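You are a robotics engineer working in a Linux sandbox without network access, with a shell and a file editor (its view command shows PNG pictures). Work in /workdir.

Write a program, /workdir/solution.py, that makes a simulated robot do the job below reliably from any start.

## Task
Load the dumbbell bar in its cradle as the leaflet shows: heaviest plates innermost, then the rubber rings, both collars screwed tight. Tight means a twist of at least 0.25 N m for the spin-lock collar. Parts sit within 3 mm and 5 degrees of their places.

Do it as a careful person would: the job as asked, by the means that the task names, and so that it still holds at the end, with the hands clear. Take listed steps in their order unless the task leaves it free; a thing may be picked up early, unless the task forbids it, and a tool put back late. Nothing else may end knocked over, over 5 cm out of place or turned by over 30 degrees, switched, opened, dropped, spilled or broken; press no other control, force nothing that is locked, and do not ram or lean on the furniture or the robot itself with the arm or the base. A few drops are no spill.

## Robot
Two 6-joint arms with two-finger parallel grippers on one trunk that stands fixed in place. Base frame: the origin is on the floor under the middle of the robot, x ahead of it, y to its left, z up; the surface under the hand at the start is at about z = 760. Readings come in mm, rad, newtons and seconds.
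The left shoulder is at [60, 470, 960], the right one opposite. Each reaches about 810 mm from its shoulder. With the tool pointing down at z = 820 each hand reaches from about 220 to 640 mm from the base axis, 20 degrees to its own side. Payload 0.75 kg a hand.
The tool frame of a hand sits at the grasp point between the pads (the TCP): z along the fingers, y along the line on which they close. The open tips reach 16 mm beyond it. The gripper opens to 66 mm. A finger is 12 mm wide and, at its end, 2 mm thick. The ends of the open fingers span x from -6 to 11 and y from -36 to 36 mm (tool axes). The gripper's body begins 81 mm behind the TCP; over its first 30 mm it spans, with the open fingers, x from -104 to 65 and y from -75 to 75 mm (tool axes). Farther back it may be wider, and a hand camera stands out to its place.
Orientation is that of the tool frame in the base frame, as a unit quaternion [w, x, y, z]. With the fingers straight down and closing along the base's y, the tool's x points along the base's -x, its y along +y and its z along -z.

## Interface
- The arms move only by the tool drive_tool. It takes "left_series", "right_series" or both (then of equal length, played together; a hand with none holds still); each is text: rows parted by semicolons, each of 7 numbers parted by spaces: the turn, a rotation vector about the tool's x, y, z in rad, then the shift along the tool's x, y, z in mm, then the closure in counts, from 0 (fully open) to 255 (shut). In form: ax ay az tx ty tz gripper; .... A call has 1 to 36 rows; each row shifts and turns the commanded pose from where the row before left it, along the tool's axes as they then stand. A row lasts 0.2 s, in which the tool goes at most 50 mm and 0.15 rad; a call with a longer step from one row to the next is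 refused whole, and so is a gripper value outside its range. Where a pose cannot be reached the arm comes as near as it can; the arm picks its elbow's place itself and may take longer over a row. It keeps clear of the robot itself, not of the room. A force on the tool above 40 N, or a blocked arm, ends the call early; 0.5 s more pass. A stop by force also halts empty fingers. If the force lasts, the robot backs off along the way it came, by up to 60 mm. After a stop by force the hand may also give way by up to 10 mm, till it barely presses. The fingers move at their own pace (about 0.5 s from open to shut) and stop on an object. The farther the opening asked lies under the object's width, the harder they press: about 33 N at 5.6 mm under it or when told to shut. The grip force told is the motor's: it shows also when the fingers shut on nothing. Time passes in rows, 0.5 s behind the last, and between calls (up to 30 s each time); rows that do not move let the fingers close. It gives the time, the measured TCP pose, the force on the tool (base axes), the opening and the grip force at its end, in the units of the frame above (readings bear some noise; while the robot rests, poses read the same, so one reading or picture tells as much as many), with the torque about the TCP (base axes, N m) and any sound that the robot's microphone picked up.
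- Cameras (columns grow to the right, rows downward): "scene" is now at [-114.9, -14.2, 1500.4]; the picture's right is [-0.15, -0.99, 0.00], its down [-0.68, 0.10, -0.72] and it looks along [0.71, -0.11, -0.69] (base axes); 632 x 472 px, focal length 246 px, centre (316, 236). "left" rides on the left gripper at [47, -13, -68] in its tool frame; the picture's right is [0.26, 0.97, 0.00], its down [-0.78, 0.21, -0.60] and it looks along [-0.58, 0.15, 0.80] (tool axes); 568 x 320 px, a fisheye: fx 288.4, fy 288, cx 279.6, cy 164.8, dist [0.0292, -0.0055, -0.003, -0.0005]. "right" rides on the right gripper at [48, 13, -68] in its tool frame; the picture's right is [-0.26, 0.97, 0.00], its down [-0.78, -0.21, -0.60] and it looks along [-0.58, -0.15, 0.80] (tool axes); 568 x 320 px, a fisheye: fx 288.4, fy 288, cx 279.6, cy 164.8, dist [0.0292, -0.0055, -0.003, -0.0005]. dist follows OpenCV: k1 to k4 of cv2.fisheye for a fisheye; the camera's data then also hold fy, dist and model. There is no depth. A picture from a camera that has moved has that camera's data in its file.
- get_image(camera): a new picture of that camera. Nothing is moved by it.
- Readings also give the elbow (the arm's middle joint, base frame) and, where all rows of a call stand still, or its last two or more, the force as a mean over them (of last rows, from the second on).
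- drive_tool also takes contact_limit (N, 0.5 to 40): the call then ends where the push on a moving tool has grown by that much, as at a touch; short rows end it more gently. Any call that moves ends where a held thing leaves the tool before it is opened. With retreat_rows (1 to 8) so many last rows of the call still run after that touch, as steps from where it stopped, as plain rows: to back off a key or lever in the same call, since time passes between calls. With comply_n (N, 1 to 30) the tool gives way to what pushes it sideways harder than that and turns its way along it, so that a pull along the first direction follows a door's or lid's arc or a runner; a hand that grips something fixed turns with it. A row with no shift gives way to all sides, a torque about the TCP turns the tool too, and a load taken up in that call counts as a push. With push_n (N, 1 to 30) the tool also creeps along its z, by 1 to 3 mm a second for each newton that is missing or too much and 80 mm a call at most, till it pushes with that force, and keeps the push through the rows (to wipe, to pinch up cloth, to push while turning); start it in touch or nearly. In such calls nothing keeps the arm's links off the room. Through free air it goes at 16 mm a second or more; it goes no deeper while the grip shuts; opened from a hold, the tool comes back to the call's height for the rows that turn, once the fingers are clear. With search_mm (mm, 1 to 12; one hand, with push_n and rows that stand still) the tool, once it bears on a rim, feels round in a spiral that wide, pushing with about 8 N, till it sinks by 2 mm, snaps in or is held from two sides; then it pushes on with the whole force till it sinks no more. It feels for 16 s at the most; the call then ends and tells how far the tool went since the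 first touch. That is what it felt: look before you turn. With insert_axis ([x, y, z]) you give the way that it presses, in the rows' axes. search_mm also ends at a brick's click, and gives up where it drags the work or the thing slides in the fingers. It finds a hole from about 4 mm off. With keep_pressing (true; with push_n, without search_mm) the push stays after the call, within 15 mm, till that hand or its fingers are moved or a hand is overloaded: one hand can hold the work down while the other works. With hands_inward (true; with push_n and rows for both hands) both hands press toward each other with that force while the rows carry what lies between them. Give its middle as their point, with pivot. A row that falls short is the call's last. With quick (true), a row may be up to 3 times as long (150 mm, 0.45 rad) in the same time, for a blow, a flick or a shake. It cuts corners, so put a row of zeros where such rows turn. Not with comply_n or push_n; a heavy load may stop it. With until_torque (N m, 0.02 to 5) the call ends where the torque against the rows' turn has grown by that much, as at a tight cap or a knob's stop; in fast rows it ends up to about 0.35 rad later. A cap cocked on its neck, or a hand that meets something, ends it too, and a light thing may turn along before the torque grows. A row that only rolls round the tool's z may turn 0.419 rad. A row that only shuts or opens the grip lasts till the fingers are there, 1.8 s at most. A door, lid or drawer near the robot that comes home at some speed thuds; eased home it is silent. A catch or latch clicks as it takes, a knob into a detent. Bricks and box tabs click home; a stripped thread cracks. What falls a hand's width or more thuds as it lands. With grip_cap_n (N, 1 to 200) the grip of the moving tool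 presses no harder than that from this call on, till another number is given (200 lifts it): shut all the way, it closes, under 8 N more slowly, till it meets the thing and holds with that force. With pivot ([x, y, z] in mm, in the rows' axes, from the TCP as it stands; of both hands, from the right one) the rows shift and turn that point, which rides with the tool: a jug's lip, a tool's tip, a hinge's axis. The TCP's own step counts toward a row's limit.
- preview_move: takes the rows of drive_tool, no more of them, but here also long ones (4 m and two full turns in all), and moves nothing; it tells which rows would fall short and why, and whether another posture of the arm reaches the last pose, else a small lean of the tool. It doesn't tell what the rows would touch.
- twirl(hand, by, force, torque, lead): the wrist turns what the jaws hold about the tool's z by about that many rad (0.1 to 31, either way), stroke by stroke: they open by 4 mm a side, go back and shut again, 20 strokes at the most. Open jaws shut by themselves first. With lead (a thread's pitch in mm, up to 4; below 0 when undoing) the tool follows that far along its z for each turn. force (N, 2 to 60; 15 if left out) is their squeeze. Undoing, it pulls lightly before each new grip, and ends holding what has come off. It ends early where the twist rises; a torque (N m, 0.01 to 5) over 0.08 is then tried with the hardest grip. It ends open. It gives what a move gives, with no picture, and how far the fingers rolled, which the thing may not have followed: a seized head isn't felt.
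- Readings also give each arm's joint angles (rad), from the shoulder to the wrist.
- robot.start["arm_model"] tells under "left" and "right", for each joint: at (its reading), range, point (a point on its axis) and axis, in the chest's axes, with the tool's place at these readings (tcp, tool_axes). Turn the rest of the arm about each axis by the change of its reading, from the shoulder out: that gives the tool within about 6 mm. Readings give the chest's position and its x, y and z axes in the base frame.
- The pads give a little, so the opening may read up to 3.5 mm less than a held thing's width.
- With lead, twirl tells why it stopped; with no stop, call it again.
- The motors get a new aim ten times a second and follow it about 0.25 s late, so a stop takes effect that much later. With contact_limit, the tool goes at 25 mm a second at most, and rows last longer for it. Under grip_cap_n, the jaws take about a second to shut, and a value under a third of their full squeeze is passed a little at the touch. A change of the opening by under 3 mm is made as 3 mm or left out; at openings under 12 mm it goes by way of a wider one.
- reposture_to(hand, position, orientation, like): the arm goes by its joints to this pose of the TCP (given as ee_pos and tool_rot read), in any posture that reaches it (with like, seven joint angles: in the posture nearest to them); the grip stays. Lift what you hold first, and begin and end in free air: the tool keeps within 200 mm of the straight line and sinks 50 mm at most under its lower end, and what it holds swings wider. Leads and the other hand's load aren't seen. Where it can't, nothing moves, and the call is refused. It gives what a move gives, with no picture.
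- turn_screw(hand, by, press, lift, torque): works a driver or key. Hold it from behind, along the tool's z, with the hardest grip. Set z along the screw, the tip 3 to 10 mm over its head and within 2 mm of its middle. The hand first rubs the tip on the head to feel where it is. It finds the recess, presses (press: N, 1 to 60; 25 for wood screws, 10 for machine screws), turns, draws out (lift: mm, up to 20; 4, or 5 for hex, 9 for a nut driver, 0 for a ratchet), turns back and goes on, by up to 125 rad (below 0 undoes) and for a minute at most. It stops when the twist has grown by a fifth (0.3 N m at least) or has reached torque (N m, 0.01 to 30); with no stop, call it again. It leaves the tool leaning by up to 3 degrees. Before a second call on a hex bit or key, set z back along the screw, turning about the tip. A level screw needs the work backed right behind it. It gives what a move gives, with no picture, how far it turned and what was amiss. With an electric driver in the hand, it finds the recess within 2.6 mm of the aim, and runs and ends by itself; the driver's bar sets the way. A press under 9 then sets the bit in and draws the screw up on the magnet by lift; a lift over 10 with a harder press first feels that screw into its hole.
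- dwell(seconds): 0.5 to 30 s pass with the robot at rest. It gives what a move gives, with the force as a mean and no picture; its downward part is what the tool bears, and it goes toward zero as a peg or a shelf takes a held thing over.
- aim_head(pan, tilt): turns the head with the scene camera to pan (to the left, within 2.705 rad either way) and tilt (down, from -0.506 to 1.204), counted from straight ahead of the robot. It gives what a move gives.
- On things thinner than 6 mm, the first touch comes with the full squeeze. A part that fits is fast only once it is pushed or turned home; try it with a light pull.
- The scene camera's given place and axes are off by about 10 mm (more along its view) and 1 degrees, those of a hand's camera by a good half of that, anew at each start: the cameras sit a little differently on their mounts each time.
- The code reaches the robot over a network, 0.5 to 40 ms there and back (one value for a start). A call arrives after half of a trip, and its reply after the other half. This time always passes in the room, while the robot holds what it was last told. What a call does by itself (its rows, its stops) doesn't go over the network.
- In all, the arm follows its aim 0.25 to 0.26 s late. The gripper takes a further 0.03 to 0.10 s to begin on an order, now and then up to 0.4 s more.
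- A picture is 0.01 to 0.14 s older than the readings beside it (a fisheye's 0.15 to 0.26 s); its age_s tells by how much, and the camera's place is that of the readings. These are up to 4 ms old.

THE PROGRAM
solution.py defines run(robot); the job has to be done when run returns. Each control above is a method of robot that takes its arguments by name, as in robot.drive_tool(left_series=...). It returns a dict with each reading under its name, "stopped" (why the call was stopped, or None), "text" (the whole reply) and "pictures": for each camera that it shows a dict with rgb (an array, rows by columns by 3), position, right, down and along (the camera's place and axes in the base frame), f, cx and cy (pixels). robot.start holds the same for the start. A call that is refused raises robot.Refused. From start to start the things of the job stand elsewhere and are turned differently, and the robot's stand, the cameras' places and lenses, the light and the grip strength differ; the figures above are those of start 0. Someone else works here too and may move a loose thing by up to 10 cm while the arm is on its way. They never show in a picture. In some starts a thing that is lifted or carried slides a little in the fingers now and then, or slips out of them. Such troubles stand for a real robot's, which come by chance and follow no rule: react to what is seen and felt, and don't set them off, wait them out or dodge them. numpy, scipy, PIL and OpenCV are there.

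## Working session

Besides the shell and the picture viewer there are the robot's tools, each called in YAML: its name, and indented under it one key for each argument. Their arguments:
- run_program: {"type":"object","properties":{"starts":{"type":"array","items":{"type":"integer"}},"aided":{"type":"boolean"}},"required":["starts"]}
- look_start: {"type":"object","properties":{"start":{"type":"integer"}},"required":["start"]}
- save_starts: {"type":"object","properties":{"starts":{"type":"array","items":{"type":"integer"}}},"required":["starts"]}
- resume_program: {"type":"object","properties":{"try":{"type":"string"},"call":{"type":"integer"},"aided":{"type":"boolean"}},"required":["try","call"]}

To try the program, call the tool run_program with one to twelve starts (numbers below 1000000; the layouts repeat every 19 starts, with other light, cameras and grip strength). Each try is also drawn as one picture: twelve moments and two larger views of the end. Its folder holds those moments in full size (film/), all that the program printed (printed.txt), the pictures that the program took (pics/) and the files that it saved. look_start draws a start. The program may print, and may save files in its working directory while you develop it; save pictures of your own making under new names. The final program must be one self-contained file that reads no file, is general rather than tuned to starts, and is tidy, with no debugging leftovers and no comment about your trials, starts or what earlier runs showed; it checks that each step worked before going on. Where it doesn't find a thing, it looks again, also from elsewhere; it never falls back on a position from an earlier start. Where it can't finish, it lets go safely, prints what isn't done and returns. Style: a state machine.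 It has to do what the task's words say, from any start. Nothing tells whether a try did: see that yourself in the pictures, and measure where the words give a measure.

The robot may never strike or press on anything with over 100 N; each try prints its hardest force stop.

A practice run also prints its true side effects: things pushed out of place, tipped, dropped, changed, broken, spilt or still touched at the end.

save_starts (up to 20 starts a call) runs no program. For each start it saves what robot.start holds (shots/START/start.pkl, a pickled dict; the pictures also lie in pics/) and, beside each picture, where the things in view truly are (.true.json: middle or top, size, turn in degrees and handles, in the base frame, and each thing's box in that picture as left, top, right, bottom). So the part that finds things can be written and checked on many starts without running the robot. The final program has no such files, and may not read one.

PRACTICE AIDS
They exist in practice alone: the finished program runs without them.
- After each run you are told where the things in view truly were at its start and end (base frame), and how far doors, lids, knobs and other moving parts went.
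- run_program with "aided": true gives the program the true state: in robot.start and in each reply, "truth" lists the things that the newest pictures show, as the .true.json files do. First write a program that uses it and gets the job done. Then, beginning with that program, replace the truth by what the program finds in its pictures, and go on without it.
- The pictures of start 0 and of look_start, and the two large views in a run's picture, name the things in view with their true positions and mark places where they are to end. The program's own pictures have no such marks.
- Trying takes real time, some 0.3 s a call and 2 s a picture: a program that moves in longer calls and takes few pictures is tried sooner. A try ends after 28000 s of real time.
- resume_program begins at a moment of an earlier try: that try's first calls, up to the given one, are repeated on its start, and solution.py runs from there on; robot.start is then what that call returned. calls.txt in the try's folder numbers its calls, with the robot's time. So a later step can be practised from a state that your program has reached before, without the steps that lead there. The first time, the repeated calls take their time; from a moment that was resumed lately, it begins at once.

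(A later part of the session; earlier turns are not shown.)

run_program:
  starts: [6,14,2,8,9,10,12,15,16,18]
  aided: true

```text
start 6: the program ran to its end; ended at 1808 s after 1365 calls; force stops 0; side effects: none; picture: runs/030_start6/film.png
truly, at the start (base frame, mm): change plate middle [305.0, 385.0, 815.0], turned 88.0 degrees; change plate middle [305.0, 293.0, 833.0], turned 87.0 degrees; rubber ring middle [305.0, 247.0, 794.0], turned 88.0 degrees; change plate middle [305.0, 201.0, 803.0], turned 88.0 degrees; change plate middle [305.0, 155.0, 825.0], turned 88.0 degrees; change plate middle [294.0, -12.0, 825.0], turned 175.0 degrees; rubber ring middle [296.0, -58.0, 794.0], turned 175.0 degrees; change plate middle [298.0, -104.0, 803.0], turned 175.0 degrees; change plate middle [301.0, -150.0, 833.0], turned 173.0 degrees; change plate middle [305.0, -242.0, 815.0], turned 175.0 degrees; spin-lock collar middle [305.0, 339.0, 796.0], turned -89.0 degrees; spin-lock collar middle [303.0, -196.0, 796.0], turned -88.0 degrees; plate holder middle [302.0, -127.0, 797.0], turned -87.0 degrees; dumbbell bar middle [475.0, 70.0, 850.0], turned -90.0 degrees; loading cradle middle [475.0, 70.0, 812.0], turned -90.0 degrees; plate holder middle [308.0, 270.0, 797.0], turned -90.0 degrees
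truly, at the end (base frame, mm): change plate middle [474.0, 168.0, 849.0], turned 180.0 degrees; change plate middle [474.0, 148.0, 849.0], turned 0.0 degrees; rubber ring middle [474.0, 185.0, 849.0], turned 180.0 degrees; change plate middle [474.0, 178.0, 849.0], turned 0.0 degrees; change plate middle [474.0, 158.0, 849.0], turned 0.0 degrees; change plate middle [473.0, -22.0, 849.0], turned 180.0 degrees; change plate middle [473.0, -42.0, 849.0], turned 180.0 degrees; change plate middle [473.0, -12.0, 849.0], turned 180.0 degrees; change plate middle [473.0, -32.0, 849.0], turned 180.0 degrees; spin-lock collar middle [474.0, 198.0, 850.0], turned 180.0 degrees; spin-lock collar middle [473.0, -62.0, 850.0], turned 180.0 degrees; plate holder middle [303.0, 284.0, 797.0], turned -86.0 degrees; table box left latch middle [587.0, -327.0, 879.0], turned to 148.0 degrees (shut 0.0, open 150.0); teal t-shirt middle [348.0, -636.0, 790.0], its own corners (two of the hem, then the upper outer ends) [[271.0, -615.0, 762.0], [337.0, -664.0, 765.0], [336.0, -721.0, 761.0], [293.0, -546.0, 761.0]], the middle of its top edge [447.0, -660.0, 769.0], 18% lying open; storage box middle [590.0, -500.0, 840.0], turned -89.0 degrees; plate holder middle [302.0, -127.0, 797.0], turned -87.0 degrees
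truly, parts that move: table box left latch turns from 0 (shut) to 150 (open) degrees: 148 at the start, 148 to 148 on the way, 148 at the end
Trouble in lift: the 0.25 kg plate has slid in the fingers
Trouble in lift: the 0.25 kg plate has slid in the fingers
Trouble in thread: the collar does not go far enough onto the bar
Done: the bar is loaded and both collars are tight.

start 14: the program ran to its end; ended at 1712 s after 1254 calls; force stops 0; side effects: none; picture: runs/030_start14/film.png
truly, at the start (base frame, mm): change plate middle [305.0, 235.0, 815.0], turned 88.0 degrees; change plate middle [305.0, 143.0, 833.0], turned 87.0 degrees; rubber ring middle [305.0, 97.0, 794.0], turned 88.0 degrees; change plate middle [305.0, 51.0, 803.0], turned 88.0 degrees; change plate middle [305.0, 5.0, 825.0], turned 88.0 degrees; change plate middle [305.0, -165.0, 825.0], turned 172.0 degrees; rubber ring middle [305.0, -211.0, 794.0], turned 172.0 degrees; change plate middle [305.0, -257.0, 803.0], turned 172.0 degrees; change plate middle [305.0, -303.0, 833.0], turned 170.0 degrees; change plate middle [305.0, -395.0, 815.0], turned 172.0 degrees; spin-lock collar middle [305.0, 189.0, 796.0], turned -89.0 degrees; spin-lock collar middle [305.0, -349.0, 796.0], turned -91.0 degrees; table box left latch middle [587.0, -477.0, 879.0], turned to 148.0 degrees (shut 0.0, open 150.0); plate holder middle [308.0, 120.0, 797.0], turned -90.0 degrees; dumbbell bar middle [475.0, -80.0, 850.0], turned -90.0 degrees; plate holder middle [308.0, -280.0, 797.0], turned -90.0 degrees
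truly, at the end (base frame, mm): change plate middle [476.0, 17.0, 849.0], turned -1.0 degrees; change plate middle [475.0, -3.0, 849.0], turned -1.0 degrees; rubber ring middle [476.0, 35.0, 849.0], turned 179.0 degrees; change plate middle [476.0, 27.0, 849.0], turned -1.0 degrees; change plate middle [476.0, 7.0, 849.0], turned -1.0 degrees; change plate middle [473.0, -173.0, 849.0], turned 179.0 degrees; change plate middle [473.0, -193.0, 849.0], turned 179.0 degrees; change plate middle [473.0, -163.0, 849.0], turned 179.0 degrees; change plate middle [473.0, -183.0, 849.0], turned -1.0 degrees; spin-lock collar middle [476.0, 47.0, 850.0], turned 179.0 degrees; spin-lock collar middle [472.0, -212.0, 850.0], turned 179.0 degrees; plate holder middle [308.0, -280.0, 797.0], turned -90.0 degrees; table box left latch middle [587.0, -477.0, 879.0], turned to 148.0 degrees (shut 0.0, open 150.0); plate holder middle [308.0, 120.0, 797.0], turned -90.0 degrees; dumbbell bar middle [474.0, -83.0, 850.0], turned -91.0 degrees
truly, parts that move: table box left latch turns from 0 (shut) to 150 (open) degrees: 148 at the start, 148 to 148 on the way, 148 at the end
Done: the bar is loaded and both collars are tight.

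start 2: the program ran to its end; ended at 1725 s after 1237 calls; force stops 0; side effects: none; picture: runs/030_start2/film.png
truly, at the start (base frame, mm): change plate middle [340.0, 330.0, 815.0], turned 89.0 degrees; change plate middle [346.0, 238.0, 833.0], turned 89.0 degrees; rubber ring middle [348.0, 192.0, 794.0], turned 89.0 degrees; change plate middle [351.0, 146.0, 803.0], turned 89.0 degrees; change plate middle [354.0, 101.0, 825.0], turned 89.0 degrees; change plate middle [355.0, -65.0, 825.0], turned 172.0 degrees; rubber ring middle [355.0, -111.0, 794.0], turned 172.0 degrees; change plate middle [355.0, -157.0, 803.0], turned 172.0 degrees; change plate middle [355.0, -203.0, 833.0], turned 170.0 degrees; change plate middle [355.0, -295.0, 815.0], turned 172.0 degrees; spin-lock collar middle [343.0, 284.0, 796.0], turned -85.0 degrees; spin-lock collar middle [355.0, -249.0, 796.0], turned -91.0 degrees; plate holder middle [358.0, -180.0, 797.0], turned -90.0 degrees; plate holder middle [350.0, 215.0, 797.0], turned -87.0 degrees; dumbbell bar middle [525.0, 20.0, 850.0], turned -90.0 degrees; loading cradle middle [525.0, 20.0, 812.0], turned -90.0 degrees
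truly, at the end (base frame, mm): change plate middle [526.0, 120.0, 849.0], turned 179.0 degrees; change plate middle [526.0, 100.0, 849.0], turned 179.0 degrees; rubber ring middle [526.0, 137.0, 849.0], turned -1.0 degrees; change plate middle [526.0, 130.0, 849.0], turned -1.0 degrees; change plate middle [526.0, 110.0, 849.0], turned 179.0 degrees; change plate middle [523.0, -70.0, 849.0], turned 179.0 degrees; change plate middle [523.0, -90.0, 849.0], turned 179.0 degrees; change plate middle [523.0, -60.0, 849.0], turned 179.0 degrees; change plate middle [523.0, -80.0, 849.0], turned -1.0 degrees; spin-lock collar middle [527.0, 150.0, 850.0], turned 179.0 degrees; spin-lock collar middle [523.0, -110.0, 850.0], turned 179.0 degrees; plate holder middle [350.0, 216.0, 797.0], turned -87.0 degrees; plate holder middle [358.0, -181.0, 797.0], turned -90.0 degrees; table box left latch middle [637.0, -377.0, 879.0], turned to 148.0 degrees (shut 0.0, open 150.0); teal t-shirt middle [398.0, -686.0, 790.0], its own corners (two of the hem, then the upper outer ends) [[321.0, -665.0, 762.0], [387.0, -714.0, 765.0], [386.0, -771.0, 761.0], [343.0, -596.0, 761.0]], the middle of its top edge [497.0, -710.0, 769.0], 18% lying open; storage box middle [640.0, -550.0, 840.0], turned -89.0 degrees
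truly, parts that move: table box left latch turns from 0 (shut) to 150 (open) degrees: 148 at the start, 148 to 148 on the way, 148 at the end
Trouble in lift: the 0.75 kg plate has slid in the fingers
Done: the bar is loaded and both collars are tight.

start 8: the program ran to its end; ended at 1712 s after 1210 calls; force stops 0; side effects: none; picture: runs/030_start8/film.png
truly, at the start (base frame, mm): change plate middle [305.0, 385.0, 815.0], turned 88.0 degrees; change plate middle [305.0, 293.0, 833.0], turned 87.0 degrees; rubber ring middle [305.0, 247.0, 794.0], turned 88.0 degrees; change plate middle [305.0, 201.0, 803.0], turned 88.0 degrees; change plate middle [305.0, 155.0, 825.0], turned 88.0 degrees; change plate middle [302.0, -15.0, 825.0], turned 172.0 degrees; rubber ring middle [301.0, -61.0, 794.0], turned 172.0 degrees; change plate middle [301.0, -107.0, 803.0], turned 172.0 degrees; change plate middle [301.0, -153.0, 833.0], turned 170.0 degrees; change plate middle [300.0, -245.0, 815.0], turned 172.0 degrees; spin-lock collar middle [305.0, 339.0, 796.0], turned -89.0 degrees; spin-lock collar middle [301.0, -199.0, 796.0], turned -91.0 degrees; dumbbell bar middle [475.0, 70.0, 850.0], turned -90.0 degrees; plate holder middle [308.0, 270.0, 797.0], turned -90.0 degrees; plate holder middle [304.0, -130.0, 797.0], turned -90.0 degrees; loading cradle middle [475.0, 70.0, 812.0], turned -90.0 degrees
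truly, at the end (base frame, mm): change plate middle [473.0, 163.0, 849.0], turned 180.0 degrees; change plate middle [473.0, 143.0, 849.0], turned 0.0 degrees; rubber ring middle [473.0, 180.0, 850.0], turned 180.0 degrees; change plate middle [473.0, 173.0, 850.0], turned 180.0 degrees; change plate middle [473.0, 153.0, 849.0], turned 0.0 degrees; change plate middle [473.0, -27.0, 849.0], turned 0.0 degrees; change plate middle [473.0, -47.0, 849.0], turned 180.0 degrees; change plate middle [473.0, -17.0, 849.0], turned 179.0 degrees; change plate middle [473.0, -37.0, 849.0], turned 0.0 degrees; spin-lock collar middle [474.0, 193.0, 850.0], turned 180.0 degrees; spin-lock collar middle [473.0, -67.0, 850.0], turned 180.0 degrees; plate holder middle [308.0, 272.0, 797.0], turned -90.0 degrees; table box left latch middle [587.0, -327.0, 879.0], turned to 148.0 degrees (shut 0.0, open 150.0); teal t-shirt middle [348.0, -636.0, 790.0], its own corners (two of the hem, then the upper outer ends) [[271.0, -615.0, 762.0], [337.0, -664.0, 765.0], [336.0, -721.0, 761.0], [293.0, -546.0, 761.0]], the middle of its top edge [447.0, -660.0, 769.0], 18% lying open; storage box middle [590.0, -500.0, 840.0], turned -89.0 degrees; plate holder middle [304.0, -130.0, 797.0], turned -90.0 degrees
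truly, parts that move: table box left latch turns from 0 (shut) to 150 (open) degrees: 148 at the start, 148 to 148 on the way, 148 at the end
Done: the bar is loaded and both collars are tight.

start 9: the program ran to its end; ended at 1692 s after 1239 calls; force stops 0; side effects: none; picture: runs/030_start9/film.png
truly, at the start (base frame, mm): change plate middle [355.0, 335.0, 815.0], turned 88.0 degrees; change plate middle [355.0, 243.0, 833.0], turned 87.0 degrees; rubber ring middle [355.0, 197.0, 794.0], turned 88.0 degrees; change plate middle [355.0, 151.0, 803.0], turned 88.0 degrees; change plate middle [355.0, 105.0, 825.0], turned 88.0 degrees; change plate middle [351.0, -64.0, 825.0], turned 172.0 degrees; rubber ring middle [351.0, -110.0, 794.0], turned 172.0 degrees; change plate middle [351.0, -156.0, 803.0], turned 172.0 degrees; change plate middle [351.0, -202.0, 833.0], turned 170.0 degrees; change plate middle [351.0, -294.0, 815.0], turned 172.0 degrees; spin-lock collar middle [355.0, 289.0, 796.0], turned -89.0 degrees; spin-lock collar middle [351.0, -248.0, 796.0], turned -91.0 degrees; plate holder middle [354.0, -179.0, 797.0], turned -90.0 degrees; dumbbell bar middle [525.0, 20.0, 850.0], turned -90.0 degrees; plate holder middle [358.0, 220.0, 797.0], turned -90.0 degrees; loading cradle middle [525.0, 20.0, 812.0], turned -90.0 degrees
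truly, at the end (base frame, mm): change plate middle [525.0, 121.0, 849.0], turned 180.0 degrees; change plate middle [525.0, 101.0, 849.0], turned 0.0 degrees; rubber ring middle [525.0, 138.0, 849.0], turned 0.0 degrees; change plate middle [525.0, 131.0, 849.0], turned 180.0 degrees; change plate middle [525.0, 111.0, 849.0], turned 0.0 degrees; change plate middle [524.0, -69.0, 849.0], turned 180.0 degrees; change plate middle [524.0, -89.0, 849.0], turned 180.0 degrees; change plate middle [524.0, -59.0, 849.0], turned 180.0 degrees; change plate middle [524.0, -79.0, 849.0], turned 0.0 degrees; spin-lock collar middle [525.0, 151.0, 850.0], turned 180.0 degrees; spin-lock collar middle [524.0, -109.0, 850.0], turned 180.0 degrees; plate holder middle [358.0, 221.0, 797.0], turned -90.0 degrees; plate holder middle [354.0, -181.0, 797.0], turned -90.0 degrees; table box left latch middle [637.0, -377.0, 879.0], turned to 148.0 degrees (shut 0.0, open 150.0); teal t-shirt middle [398.0, -686.0, 790.0], its own corners (two of the hem, then the upper outer ends) [[321.0, -665.0, 762.0], [387.0, -714.0, 765.0], [386.0, -771.0, 761.0], [343.0, -596.0, 761.0]], the middle of its top edge [497.0, -710.0, 769.0], 18% lying open; storage box middle [640.0, -550.0, 840.0], turned -89.0 degrees
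truly, parts that move: table box left latch turns from 0 (shut) to 150 (open) degrees: 148 at the start, 148 to 148 on the way, 148 at the end
Done: the bar is loaded and both collars are tight.

start 10: the program ran to its end; ended at 1723 s after 1240 calls; force stops 0; side effects: none; picture: runs/030_start10/film.png
truly, at the start (base frame, mm): change plate middle [355.0, 335.0, 815.0], turned 88.0 degrees; change plate middle [355.0, 243.0, 833.0], turned 87.0 degrees; rubber ring middle [355.0, 197.0, 794.0], turned 88.0 degrees; change plate middle [355.0, 151.0, 803.0], turned 88.0 degrees; change plate middle [355.0, 105.0, 825.0], turned 88.0 degrees; change plate middle [355.0, -65.0, 825.0], turned 172.0 degrees; rubber ring middle [355.0, -111.0, 794.0], turned 172.0 degrees; change plate middle [355.0, -157.0, 803.0], turned 172.0 degrees; change plate middle [355.0, -203.0, 833.0], turned 170.0 degrees; change plate middle [355.0, -295.0, 815.0], turned 172.0 degrees; spin-lock collar middle [355.0, 289.0, 796.0], turned -89.0 degrees; spin-lock collar middle [355.0, -249.0, 796.0], turned -91.0 degrees; plate holder middle [358.0, -180.0, 797.0], turned -90.0 degrees; plate holder middle [358.0, 220.0, 797.0], turned -90.0 degrees; dumbbell bar middle [525.0, 20.0, 850.0], turned -90.0 degrees; loading cradle middle [525.0, 20.0, 812.0], turned -90.0 degrees
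truly, at the end (base frame, mm): change plate middle [526.0, 120.0, 849.0], turned 180.0 degrees; change plate middle [526.0, 100.0, 849.0], turned 180.0 degrees; rubber ring middle [526.0, 137.0, 849.0], turned 180.0 degrees; change plate middle [526.0, 130.0, 849.0], turned 180.0 degrees; change plate middle [526.0, 110.0, 849.0], turned 180.0 degrees; change plate middle [525.0, -70.0, 849.0], turned 0.0 degrees; change plate middle [525.0, -90.0, 849.0], turned 0.0 degrees; change plate middle [525.0, -60.0, 849.0], turned 0.0 degrees; change plate middle [525.0, -80.0, 849.0], turned 0.0 degrees; spin-lock collar middle [526.0, 150.0, 850.0], turned 180.0 degrees; spin-lock collar middle [525.0, -110.0, 850.0], turned 180.0 degrees; plate holder middle [358.0, 220.0, 797.0], turned -90.0 degrees; plate holder middle [357.0, -183.0, 797.0], turned -91.0 degrees; table box left latch middle [637.0, -377.0, 879.0], turned to 148.0 degrees (shut 0.0, open 150.0); teal t-shirt middle [398.0, -685.0, 790.0], its own corners (two of the hem, then the upper outer ends) [[321.0, -665.0, 762.0], [387.0, -714.0, 765.0], [386.0, -771.0, 761.0], [343.0, -596.0, 761.0]], the middle of its top edge [497.0, -710.0, 769.0], 18% lying open
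truly, parts that move: table box left latch turns from 0 (shut) to 150 (open) degrees: 148 at the start, 148 to 148 on the way, 148 at the end
Done: the bar is loaded and both collars are tight.

start 12: the program ran to its end; ended at 2006 s after 1467 calls; force stops 0; side effects: none; picture: runs/030_start12/film.png
truly, at the start (base frame, mm): change plate middle [292.0, 385.0, 815.0], turned 88.0 degrees; change plate middle [294.0, 293.0, 833.0], turned 88.0 degrees; rubber ring middle [295.0, 247.0, 794.0], turned 89.0 degrees; change plate middle [297.0, 201.0, 803.0], turned 89.0 degrees; change plate middle [298.0, 155.0, 825.0], turned 88.0 degrees; change plate middle [295.0, -17.0, 825.0], turned 175.0 degrees; rubber ring middle [297.0, -63.0, 794.0], turned 174.0 degrees; change plate middle [299.0, -109.0, 803.0], turned 175.0 degrees; change plate middle [301.0, -154.0, 833.0], turned 172.0 degrees; change plate middle [305.0, -246.0, 815.0], turned 175.0 degrees; spin-lock collar middle [293.0, 339.0, 796.0], turned -87.0 degrees; spin-lock collar middle [303.0, -200.0, 796.0], turned -89.0 degrees; dumbbell bar middle [475.0, 70.0, 850.0], turned -90.0 degrees; plate holder middle [303.0, -131.0, 797.0], turned -88.0 degrees; plate holder middle [298.0, 270.0, 797.0], turned -88.0 degrees; loading cradle middle [475.0, 70.0, 812.0], turned -90.0 degrees
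truly, at the end (base frame, mm): change plate middle [473.0, 168.0, 849.0], turned 180.0 degrees; change plate middle [473.0, 148.0, 849.0], turned 0.0 degrees; rubber ring middle [473.0, 185.0, 850.0], turned 0.0 degrees; change plate middle [473.0, 178.0, 850.0], turned 0.0 degrees; change plate middle [473.0, 158.0, 849.0], turned 0.0 degrees; change plate middle [472.0, -22.0, 849.0], turned 0.0 degrees; rubber ring middle [472.0, -50.0, 849.0], turned 0.0 degrees; change plate middle [472.0, -42.0, 849.0], turned 180.0 degrees; change plate middle [472.0, -12.0, 849.0], turned 179.0 degrees; change plate middle [472.0, -32.0, 849.0], turned 179.0 degrees; spin-lock collar middle [474.0, 198.0, 850.0], turned 180.0 degrees; spin-lock collar middle [472.0, -62.0, 850.0], turned 180.0 degrees; plate holder middle [298.0, 270.0, 797.0], turned -88.0 degrees; table box left latch middle [587.0, -327.0, 879.0], turned to 148.0 degrees (shut 0.0, open 150.0); teal t-shirt middle [348.0, -636.0, 790.0], its own corners (two of the hem, then the upper outer ends) [[271.0, -615.0, 762.0], [337.0, -664.0, 765.0], [336.0, -721.0, 761.0], [293.0, -546.0, 761.0]], the middle of its top edge [447.0, -660.0, 769.0], 18% lying open; plate holder middle [302.0, -136.0, 797.0], turned -88.0 degrees
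truly, parts that move: table box left latch turns from 0 (shut) to 150 (open) degrees: 148 at the start, 148 to 148 on the way, 148 at the end
Trouble in aim: the right end of the bar is not where it was
Trouble in aim: the right end of the bar is not where it was
Trouble in grasp: the right 0.75 kg plate is no longer where it was
Trouble in grasp: the right 0.75 kg plate is no longer where it was
Trouble in grasp: the right 0.25 kg plate is no longer where it was
Trouble in thread: the rubber ring does not go onto the bar
Trouble in lift: the collar has slid in the fingers
Done: the bar is loaded and both collars are tight.

start 15: the program ran to its end; ended at 1115 s after 810 calls; force stops 0; side effects: none; picture: runs/030_start15/film.png
truly, at the start (base frame, mm): change plate middle [353.0, 330.0, 815.0], turned 87.0 degrees; change plate middle [350.0, 238.0, 833.0], turned 86.0 degrees; rubber ring middle [348.0, 192.0, 794.0], turned 87.0 degrees; change plate middle [347.0, 146.0, 803.0], turned 87.0 degrees; change plate middle [345.0, 100.0, 825.0], turned 86.0 degrees; change plate middle [351.0, -65.0, 825.0], turned 170.0 degrees; rubber ring middle [349.0, -111.0, 794.0], turned 170.0 degrees; change plate middle [347.0, -156.0, 803.0], turned 170.0 degrees; change plate middle [345.0, -202.0, 833.0], turned 168.0 degrees; change plate middle [342.0, -294.0, 815.0], turned 170.0 degrees; spin-lock collar middle [352.0, 284.0, 796.0], turned -92.0 degrees; spin-lock collar middle [343.0, -248.0, 796.0], turned -93.0 degrees; plate holder middle [349.0, -180.0, 797.0], turned -92.0 degrees; plate holder middle [352.0, 215.0, 797.0], turned -92.0 degrees; dumbbell bar middle [525.0, 20.0, 850.0], turned -90.0 degrees; loading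 cradle middle [525.0, 20.0, 812.0], turned -90.0 degrees
truly, at the end (base frame, mm): change plate middle [524.0, 123.0, 849.0], turned -180.0 degrees; change plate middle [524.0, 100.0, 849.0], turned 180.0 degrees; rubber ring middle [524.0, 145.0, 849.0], turned 180.0 degrees; change plate middle [524.0, 134.0, 849.0], turned 180.0 degrees; change plate middle [524.0, 113.0, 849.0], turned 180.0 degrees; change plate middle [524.0, -73.0, 849.0], turned 0.0 degrees; change plate middle [524.0, -94.0, 849.0], turned 0.0 degrees; change plate middle [524.0, -60.0, 849.0], turned -180.0 degrees; change plate middle [524.0, -84.0, 849.0], turned 0.0 degrees; spin-lock collar middle [524.0, 157.0, 850.0], turned 180.0 degrees; spin-lock collar middle [343.0, -249.0, 796.0], turned -94.0 degrees; plate holder middle [352.0, 215.0, 797.0], turned -92.0 degrees; plate holder middle [349.0, -180.0, 797.0], turned -92.0 degrees; table box left latch middle [637.0, -377.0, 879.0], turned to 148.0 degrees (shut 0.0, open 150.0); teal t-shirt middle [398.0, -685.0, 790.0], its own corners (two of the hem, then the upper outer ends) [[321.0, -665.0, 762.0], [387.0, -714.0, 765.0], [386.0, -771.0, 761.0], [343.0, -596.0, 761.0]], the middle of its top edge [497.0, -710.0, 769.0], 18% lying open; storage box middle [640.0, -550.0, 840.0], turned -89.0 degrees
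truly, parts that move: table box left latch turns from 0 (shut) to 150 (open) degrees: 148 at the start, 148 to 148 on the way, 148 at the end
Trouble in grasp: the right collar is no longer where it was
Trouble in grasp: the right collar is no longer where it was
Trouble in grasp: the right collar is no longer where it was
Trouble in grasp: the right collar is no longer where it was
Trouble in grasp: the right collar is no longer where it was
Trouble in grasp: the right collar is no longer where it was
Trouble in grasp: the right collar is no longer where it was
Stopped, as the right collar is no longer where it was. Not done: right collar, left collar

start 16: the program ran to its end; ended at 780 s after 590 calls; force stops 0; side effects: none; picture: runs/030_start16/film.png
truly, at the start (base frame, mm): change plate middle [355.0, 335.0, 815.0], turned 88.0 degrees; change plate middle [355.0, 243.0, 833.0], turned 87.0 degrees; rubber ring middle [355.0, 197.0, 794.0], turned 88.0 degrees; change plate middle [355.0, 151.0, 803.0], turned 88.0 degrees; change plate middle [355.0, 105.0, 825.0], turned 88.0 degrees; change plate middle [355.0, -65.0, 825.0], turned 172.0 degrees; rubber ring middle [355.0, -111.0, 794.0], turned 172.0 degrees; change plate middle [355.0, -157.0, 803.0], turned 172.0 degrees; change plate middle [355.0, -203.0, 833.0], turned 170.0 degrees; change plate middle [355.0, -295.0, 815.0], turned 172.0 degrees; spin-lock collar middle [355.0, 289.0, 796.0], turned -89.0 degrees; spin-lock collar middle [355.0, -249.0, 796.0], turned -91.0 degrees; plate holder middle [358.0, 220.0, 797.0], turned -90.0 degrees; plate holder middle [358.0, -180.0, 797.0], turned -90.0 degrees; dumbbell bar middle [525.0, 20.0, 850.0],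 turned -90.0 degrees; loading cradle middle [525.0, 20.0, 812.0], turned -90.0 degrees
truly, at the end (base frame, mm): change plate middle [524.0, 122.0, 849.0], turned 180.0 degrees; change plate middle [524.0, 101.0, 849.0], turned 180.0 degrees; rubber ring middle [358.0, 203.0, 794.0], turned -179.0 degrees; change plate middle [361.0, 157.0, 803.0], turned 180.0 degrees; change plate middle [524.0, 112.0, 849.0], turned 0.0 degrees; change plate middle [525.0, -74.0, 849.0], turned 0.0 degrees; rubber ring middle [355.0, -111.0, 794.0], turned 113.0 degrees; change plate middle [355.0, -157.0, 804.0], turned 179.0 degrees; change plate middle [524.0, -60.0, 849.0], turned -180.0 degrees; change plate middle [525.0, -84.0, 849.0], turned 0.0 degrees; spin-lock collar middle [357.0, 295.0, 796.0], turned -89.0 degrees; spin-lock collar middle [355.0, -249.0, 796.0], turned -91.0 degrees; plate holder middle [361.0, 226.0, 797.0], turned -89.0 degrees; plate holder middle [358.0, -180.0, 797.0], turned -90.0 degrees; table box left latch middle [637.0, -377.0, 879.0], turned to 148.0 degrees (shut 0.0, open 150.0); teal t-shirt middle [398.0, -685.0, 790.0], its own corners (two of the hem, then the upper outer ends) [[321.0, -665.0, 762.0], [387.0, -714.0, 765.0], [386.0, -771.0, 761.0], [343.0, -596.0, 761.0]], the middle of its top edge [497.0, -710.0, 769.0], 18% lying open
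truly, parts that move: table box left latch turns from 0 (shut) to 150 (open) degrees: 148 at the start, 148 to 148 on the way, 148 at the end
Trouble in aim: the left end of the bar is not where it was
Trouble in aim: the left end of the bar is not where it was
Trouble in aim: the left end of the bar is not where it was
Trouble in push: the left end of the bar is not where it was
Trouble in push: the 0.5 kg plate does not show on the bar
Trouble in aim: the left end of the bar is not where it was
Trouble in aim: the left end of the bar is not where it was
Trouble in aim: the left end of the bar is not where it was
Trouble in aim: the left end of the bar is not where it was
Trouble in aim: the left end of the bar is not where it was
Trouble in aim: the left end of the bar is not where it was
Trouble in aim: the left end of the bar is not where it was
Stopped, as the left end of the bar is not where it was. Not done: left 0.25 kg plate, right 0.25 kg plate, left rubber ring, right rubber ring, left collar, right collar

start 18: the program ran to its end; ended at 1615 s after 1170 calls; force stops 0; side effects: none; picture: runs/030_start18/film.png
truly, at the start (base frame, mm): change plate middle [304.0, 388.0, 815.0], turned 87.0 degrees; change plate middle [303.0, 296.0, 833.0], turned 87.0 degrees; rubber ring middle [302.0, 250.0, 794.0], turned 87.0 degrees; change plate middle [301.0, 204.0, 803.0], turned 87.0 degrees; change plate middle [301.0, 158.0, 825.0], turned 87.0 degrees; change plate middle [288.0, -17.0, 825.0], turned 173.0 degrees; rubber ring middle [289.0, -63.0, 794.0], turned 173.0 degrees; change plate middle [289.0, -109.0, 803.0], turned 173.0 degrees; change plate middle [290.0, -155.0, 833.0], turned 171.0 degrees; change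 plate middle [292.0, -247.0, 815.0], turned 173.0 degrees; spin-lock collar middle [303.0, 342.0, 796.0], turned -90.0 degrees; spin-lock collar middle [291.0, -201.0, 796.0], turned -90.0 degrees; plate holder middle [305.0, 273.0, 797.0], turned -91.0 degrees; dumbbell bar middle [475.0, 70.0, 850.0], turned -90.0 degrees; plate holder middle [293.0, -132.0, 797.0], turned -89.0 degrees; loading cradle middle [475.0, 70.0, 812.0], turned -90.0 degrees
truly, at the end (base frame, mm): change plate middle [476.0, 168.0, 849.0], turned 179.0 degrees; change plate middle [475.0, 148.0, 849.0], turned 179.0 degrees; rubber ring middle [476.0, 185.0, 849.0], turned 179.0 degrees; change plate middle [476.0, 178.0, 849.0], turned 179.0 degrees; change plate middle [475.0, 158.0, 849.0], turned -1.0 degrees; change plate middle [474.0, -22.0, 849.0], turned -1.0 degrees; rubber ring middle [473.0, -49.0, 849.0], turned -1.0 degrees; change plate middle [473.0, -42.0, 849.0], turned -1.0 degrees; change plate middle [473.0, -12.0, 849.0], turned 179.0 degrees; change plate middle [473.0, -32.0, 849.0], turned -1.0 degrees; spin-lock collar middle [476.0, 198.0, 850.0], turned 179.0 degrees; spin-lock collar middle [473.0, -62.0, 850.0], turned 179.0 degrees; plate holder middle [305.0, 273.0, 797.0], turned -91.0 degrees; table box left latch middle [587.0, -327.0, 879.0], turned to 148.0 degrees (shut 0.0, open 150.0); teal t-shirt middle [348.0, -636.0, 790.0], its own corners (two of the hem, then the upper outer ends) [[271.0, -615.0, 762.0], [337.0, -664.0, 765.0], [336.0, -721.0, 761.0], [293.0, -546.0, 761.0]], the middle of its top edge [447.0, -660.0, 769.0], 18% lying open; plate holder middle [292.0, -135.0, 797.0], turned -90.0 degrees
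truly, parts that move: table box left latch turns from 0 (shut) to 150 (open) degrees: 148 at the start, 148 to 148 on the way, 148 at the end
Done: the bar is loaded and both collars are tight.
```

```bash
cd /workdir; ls dev; wc -l dev/p*.py; cat dev/mk.sh
```

```text
bt.py
cal1.py
cal2.py
cal3.py
data.py
ev.py
ex1.py
ex2.py
ex3.py
ex4.py
ex5.py
ex6.py
ex7.py
ex8.py
fing.pkl
hist.py
jl.py
jolt.py
k1.py
lag.py
ld.py
lg.py
mk.sh
mock.py
mock2.py
old
old3
old5
old6
old7
out.txt
p0_head.py
p1_motion.py
p2_things.py
p3a_fit.py
p3b_looks.py
p3c_eyes.py
p4_job.py
r1.py
r2.py
r3.py
r4.py
r5.py
replay.py
sheet.py
sl.py
spin.py
t3_truth.py
tl.py
tr.sh
vz.py
x1.py
x10.py
x11.py
x12.py
x13.py
x14.py
x15.py
x16.py
x17.py
x18.py
x2.py
x3.py
x4.py
x5.py
x6.py
x7.py
x8.py
x9.py
zz_dev.py
   70 dev/p0_head.py
  205 dev/p1_motion.py
  144 dev/p2_things.py
  246 dev/p3a_fit.py
  113 dev/p3b_looks.py
  162 dev/p3c_eyes.py
  445 dev/p4_job.py
 1385 total
#!/bin/bash
# mk.sh dev|final [RESUME tuple] [extra.py]
cd /workdir/dev
cat p0_head.py p1_motion.py p2_things.py p3a_fit.py p3b_looks.py p3c_eyes.py p4_job.py | grep -v "DEBUG" > ../solution.py
[ "$1" = dev ] && cat zz_dev.py $3 >> ../solution.py
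[ -n "$2" ] && echo "RESUME = $2" >> ../solution.py
python3 -m py_compile ../solution.py; python3 -m pyflakes ../solution.py 2>/dev/null | head
```

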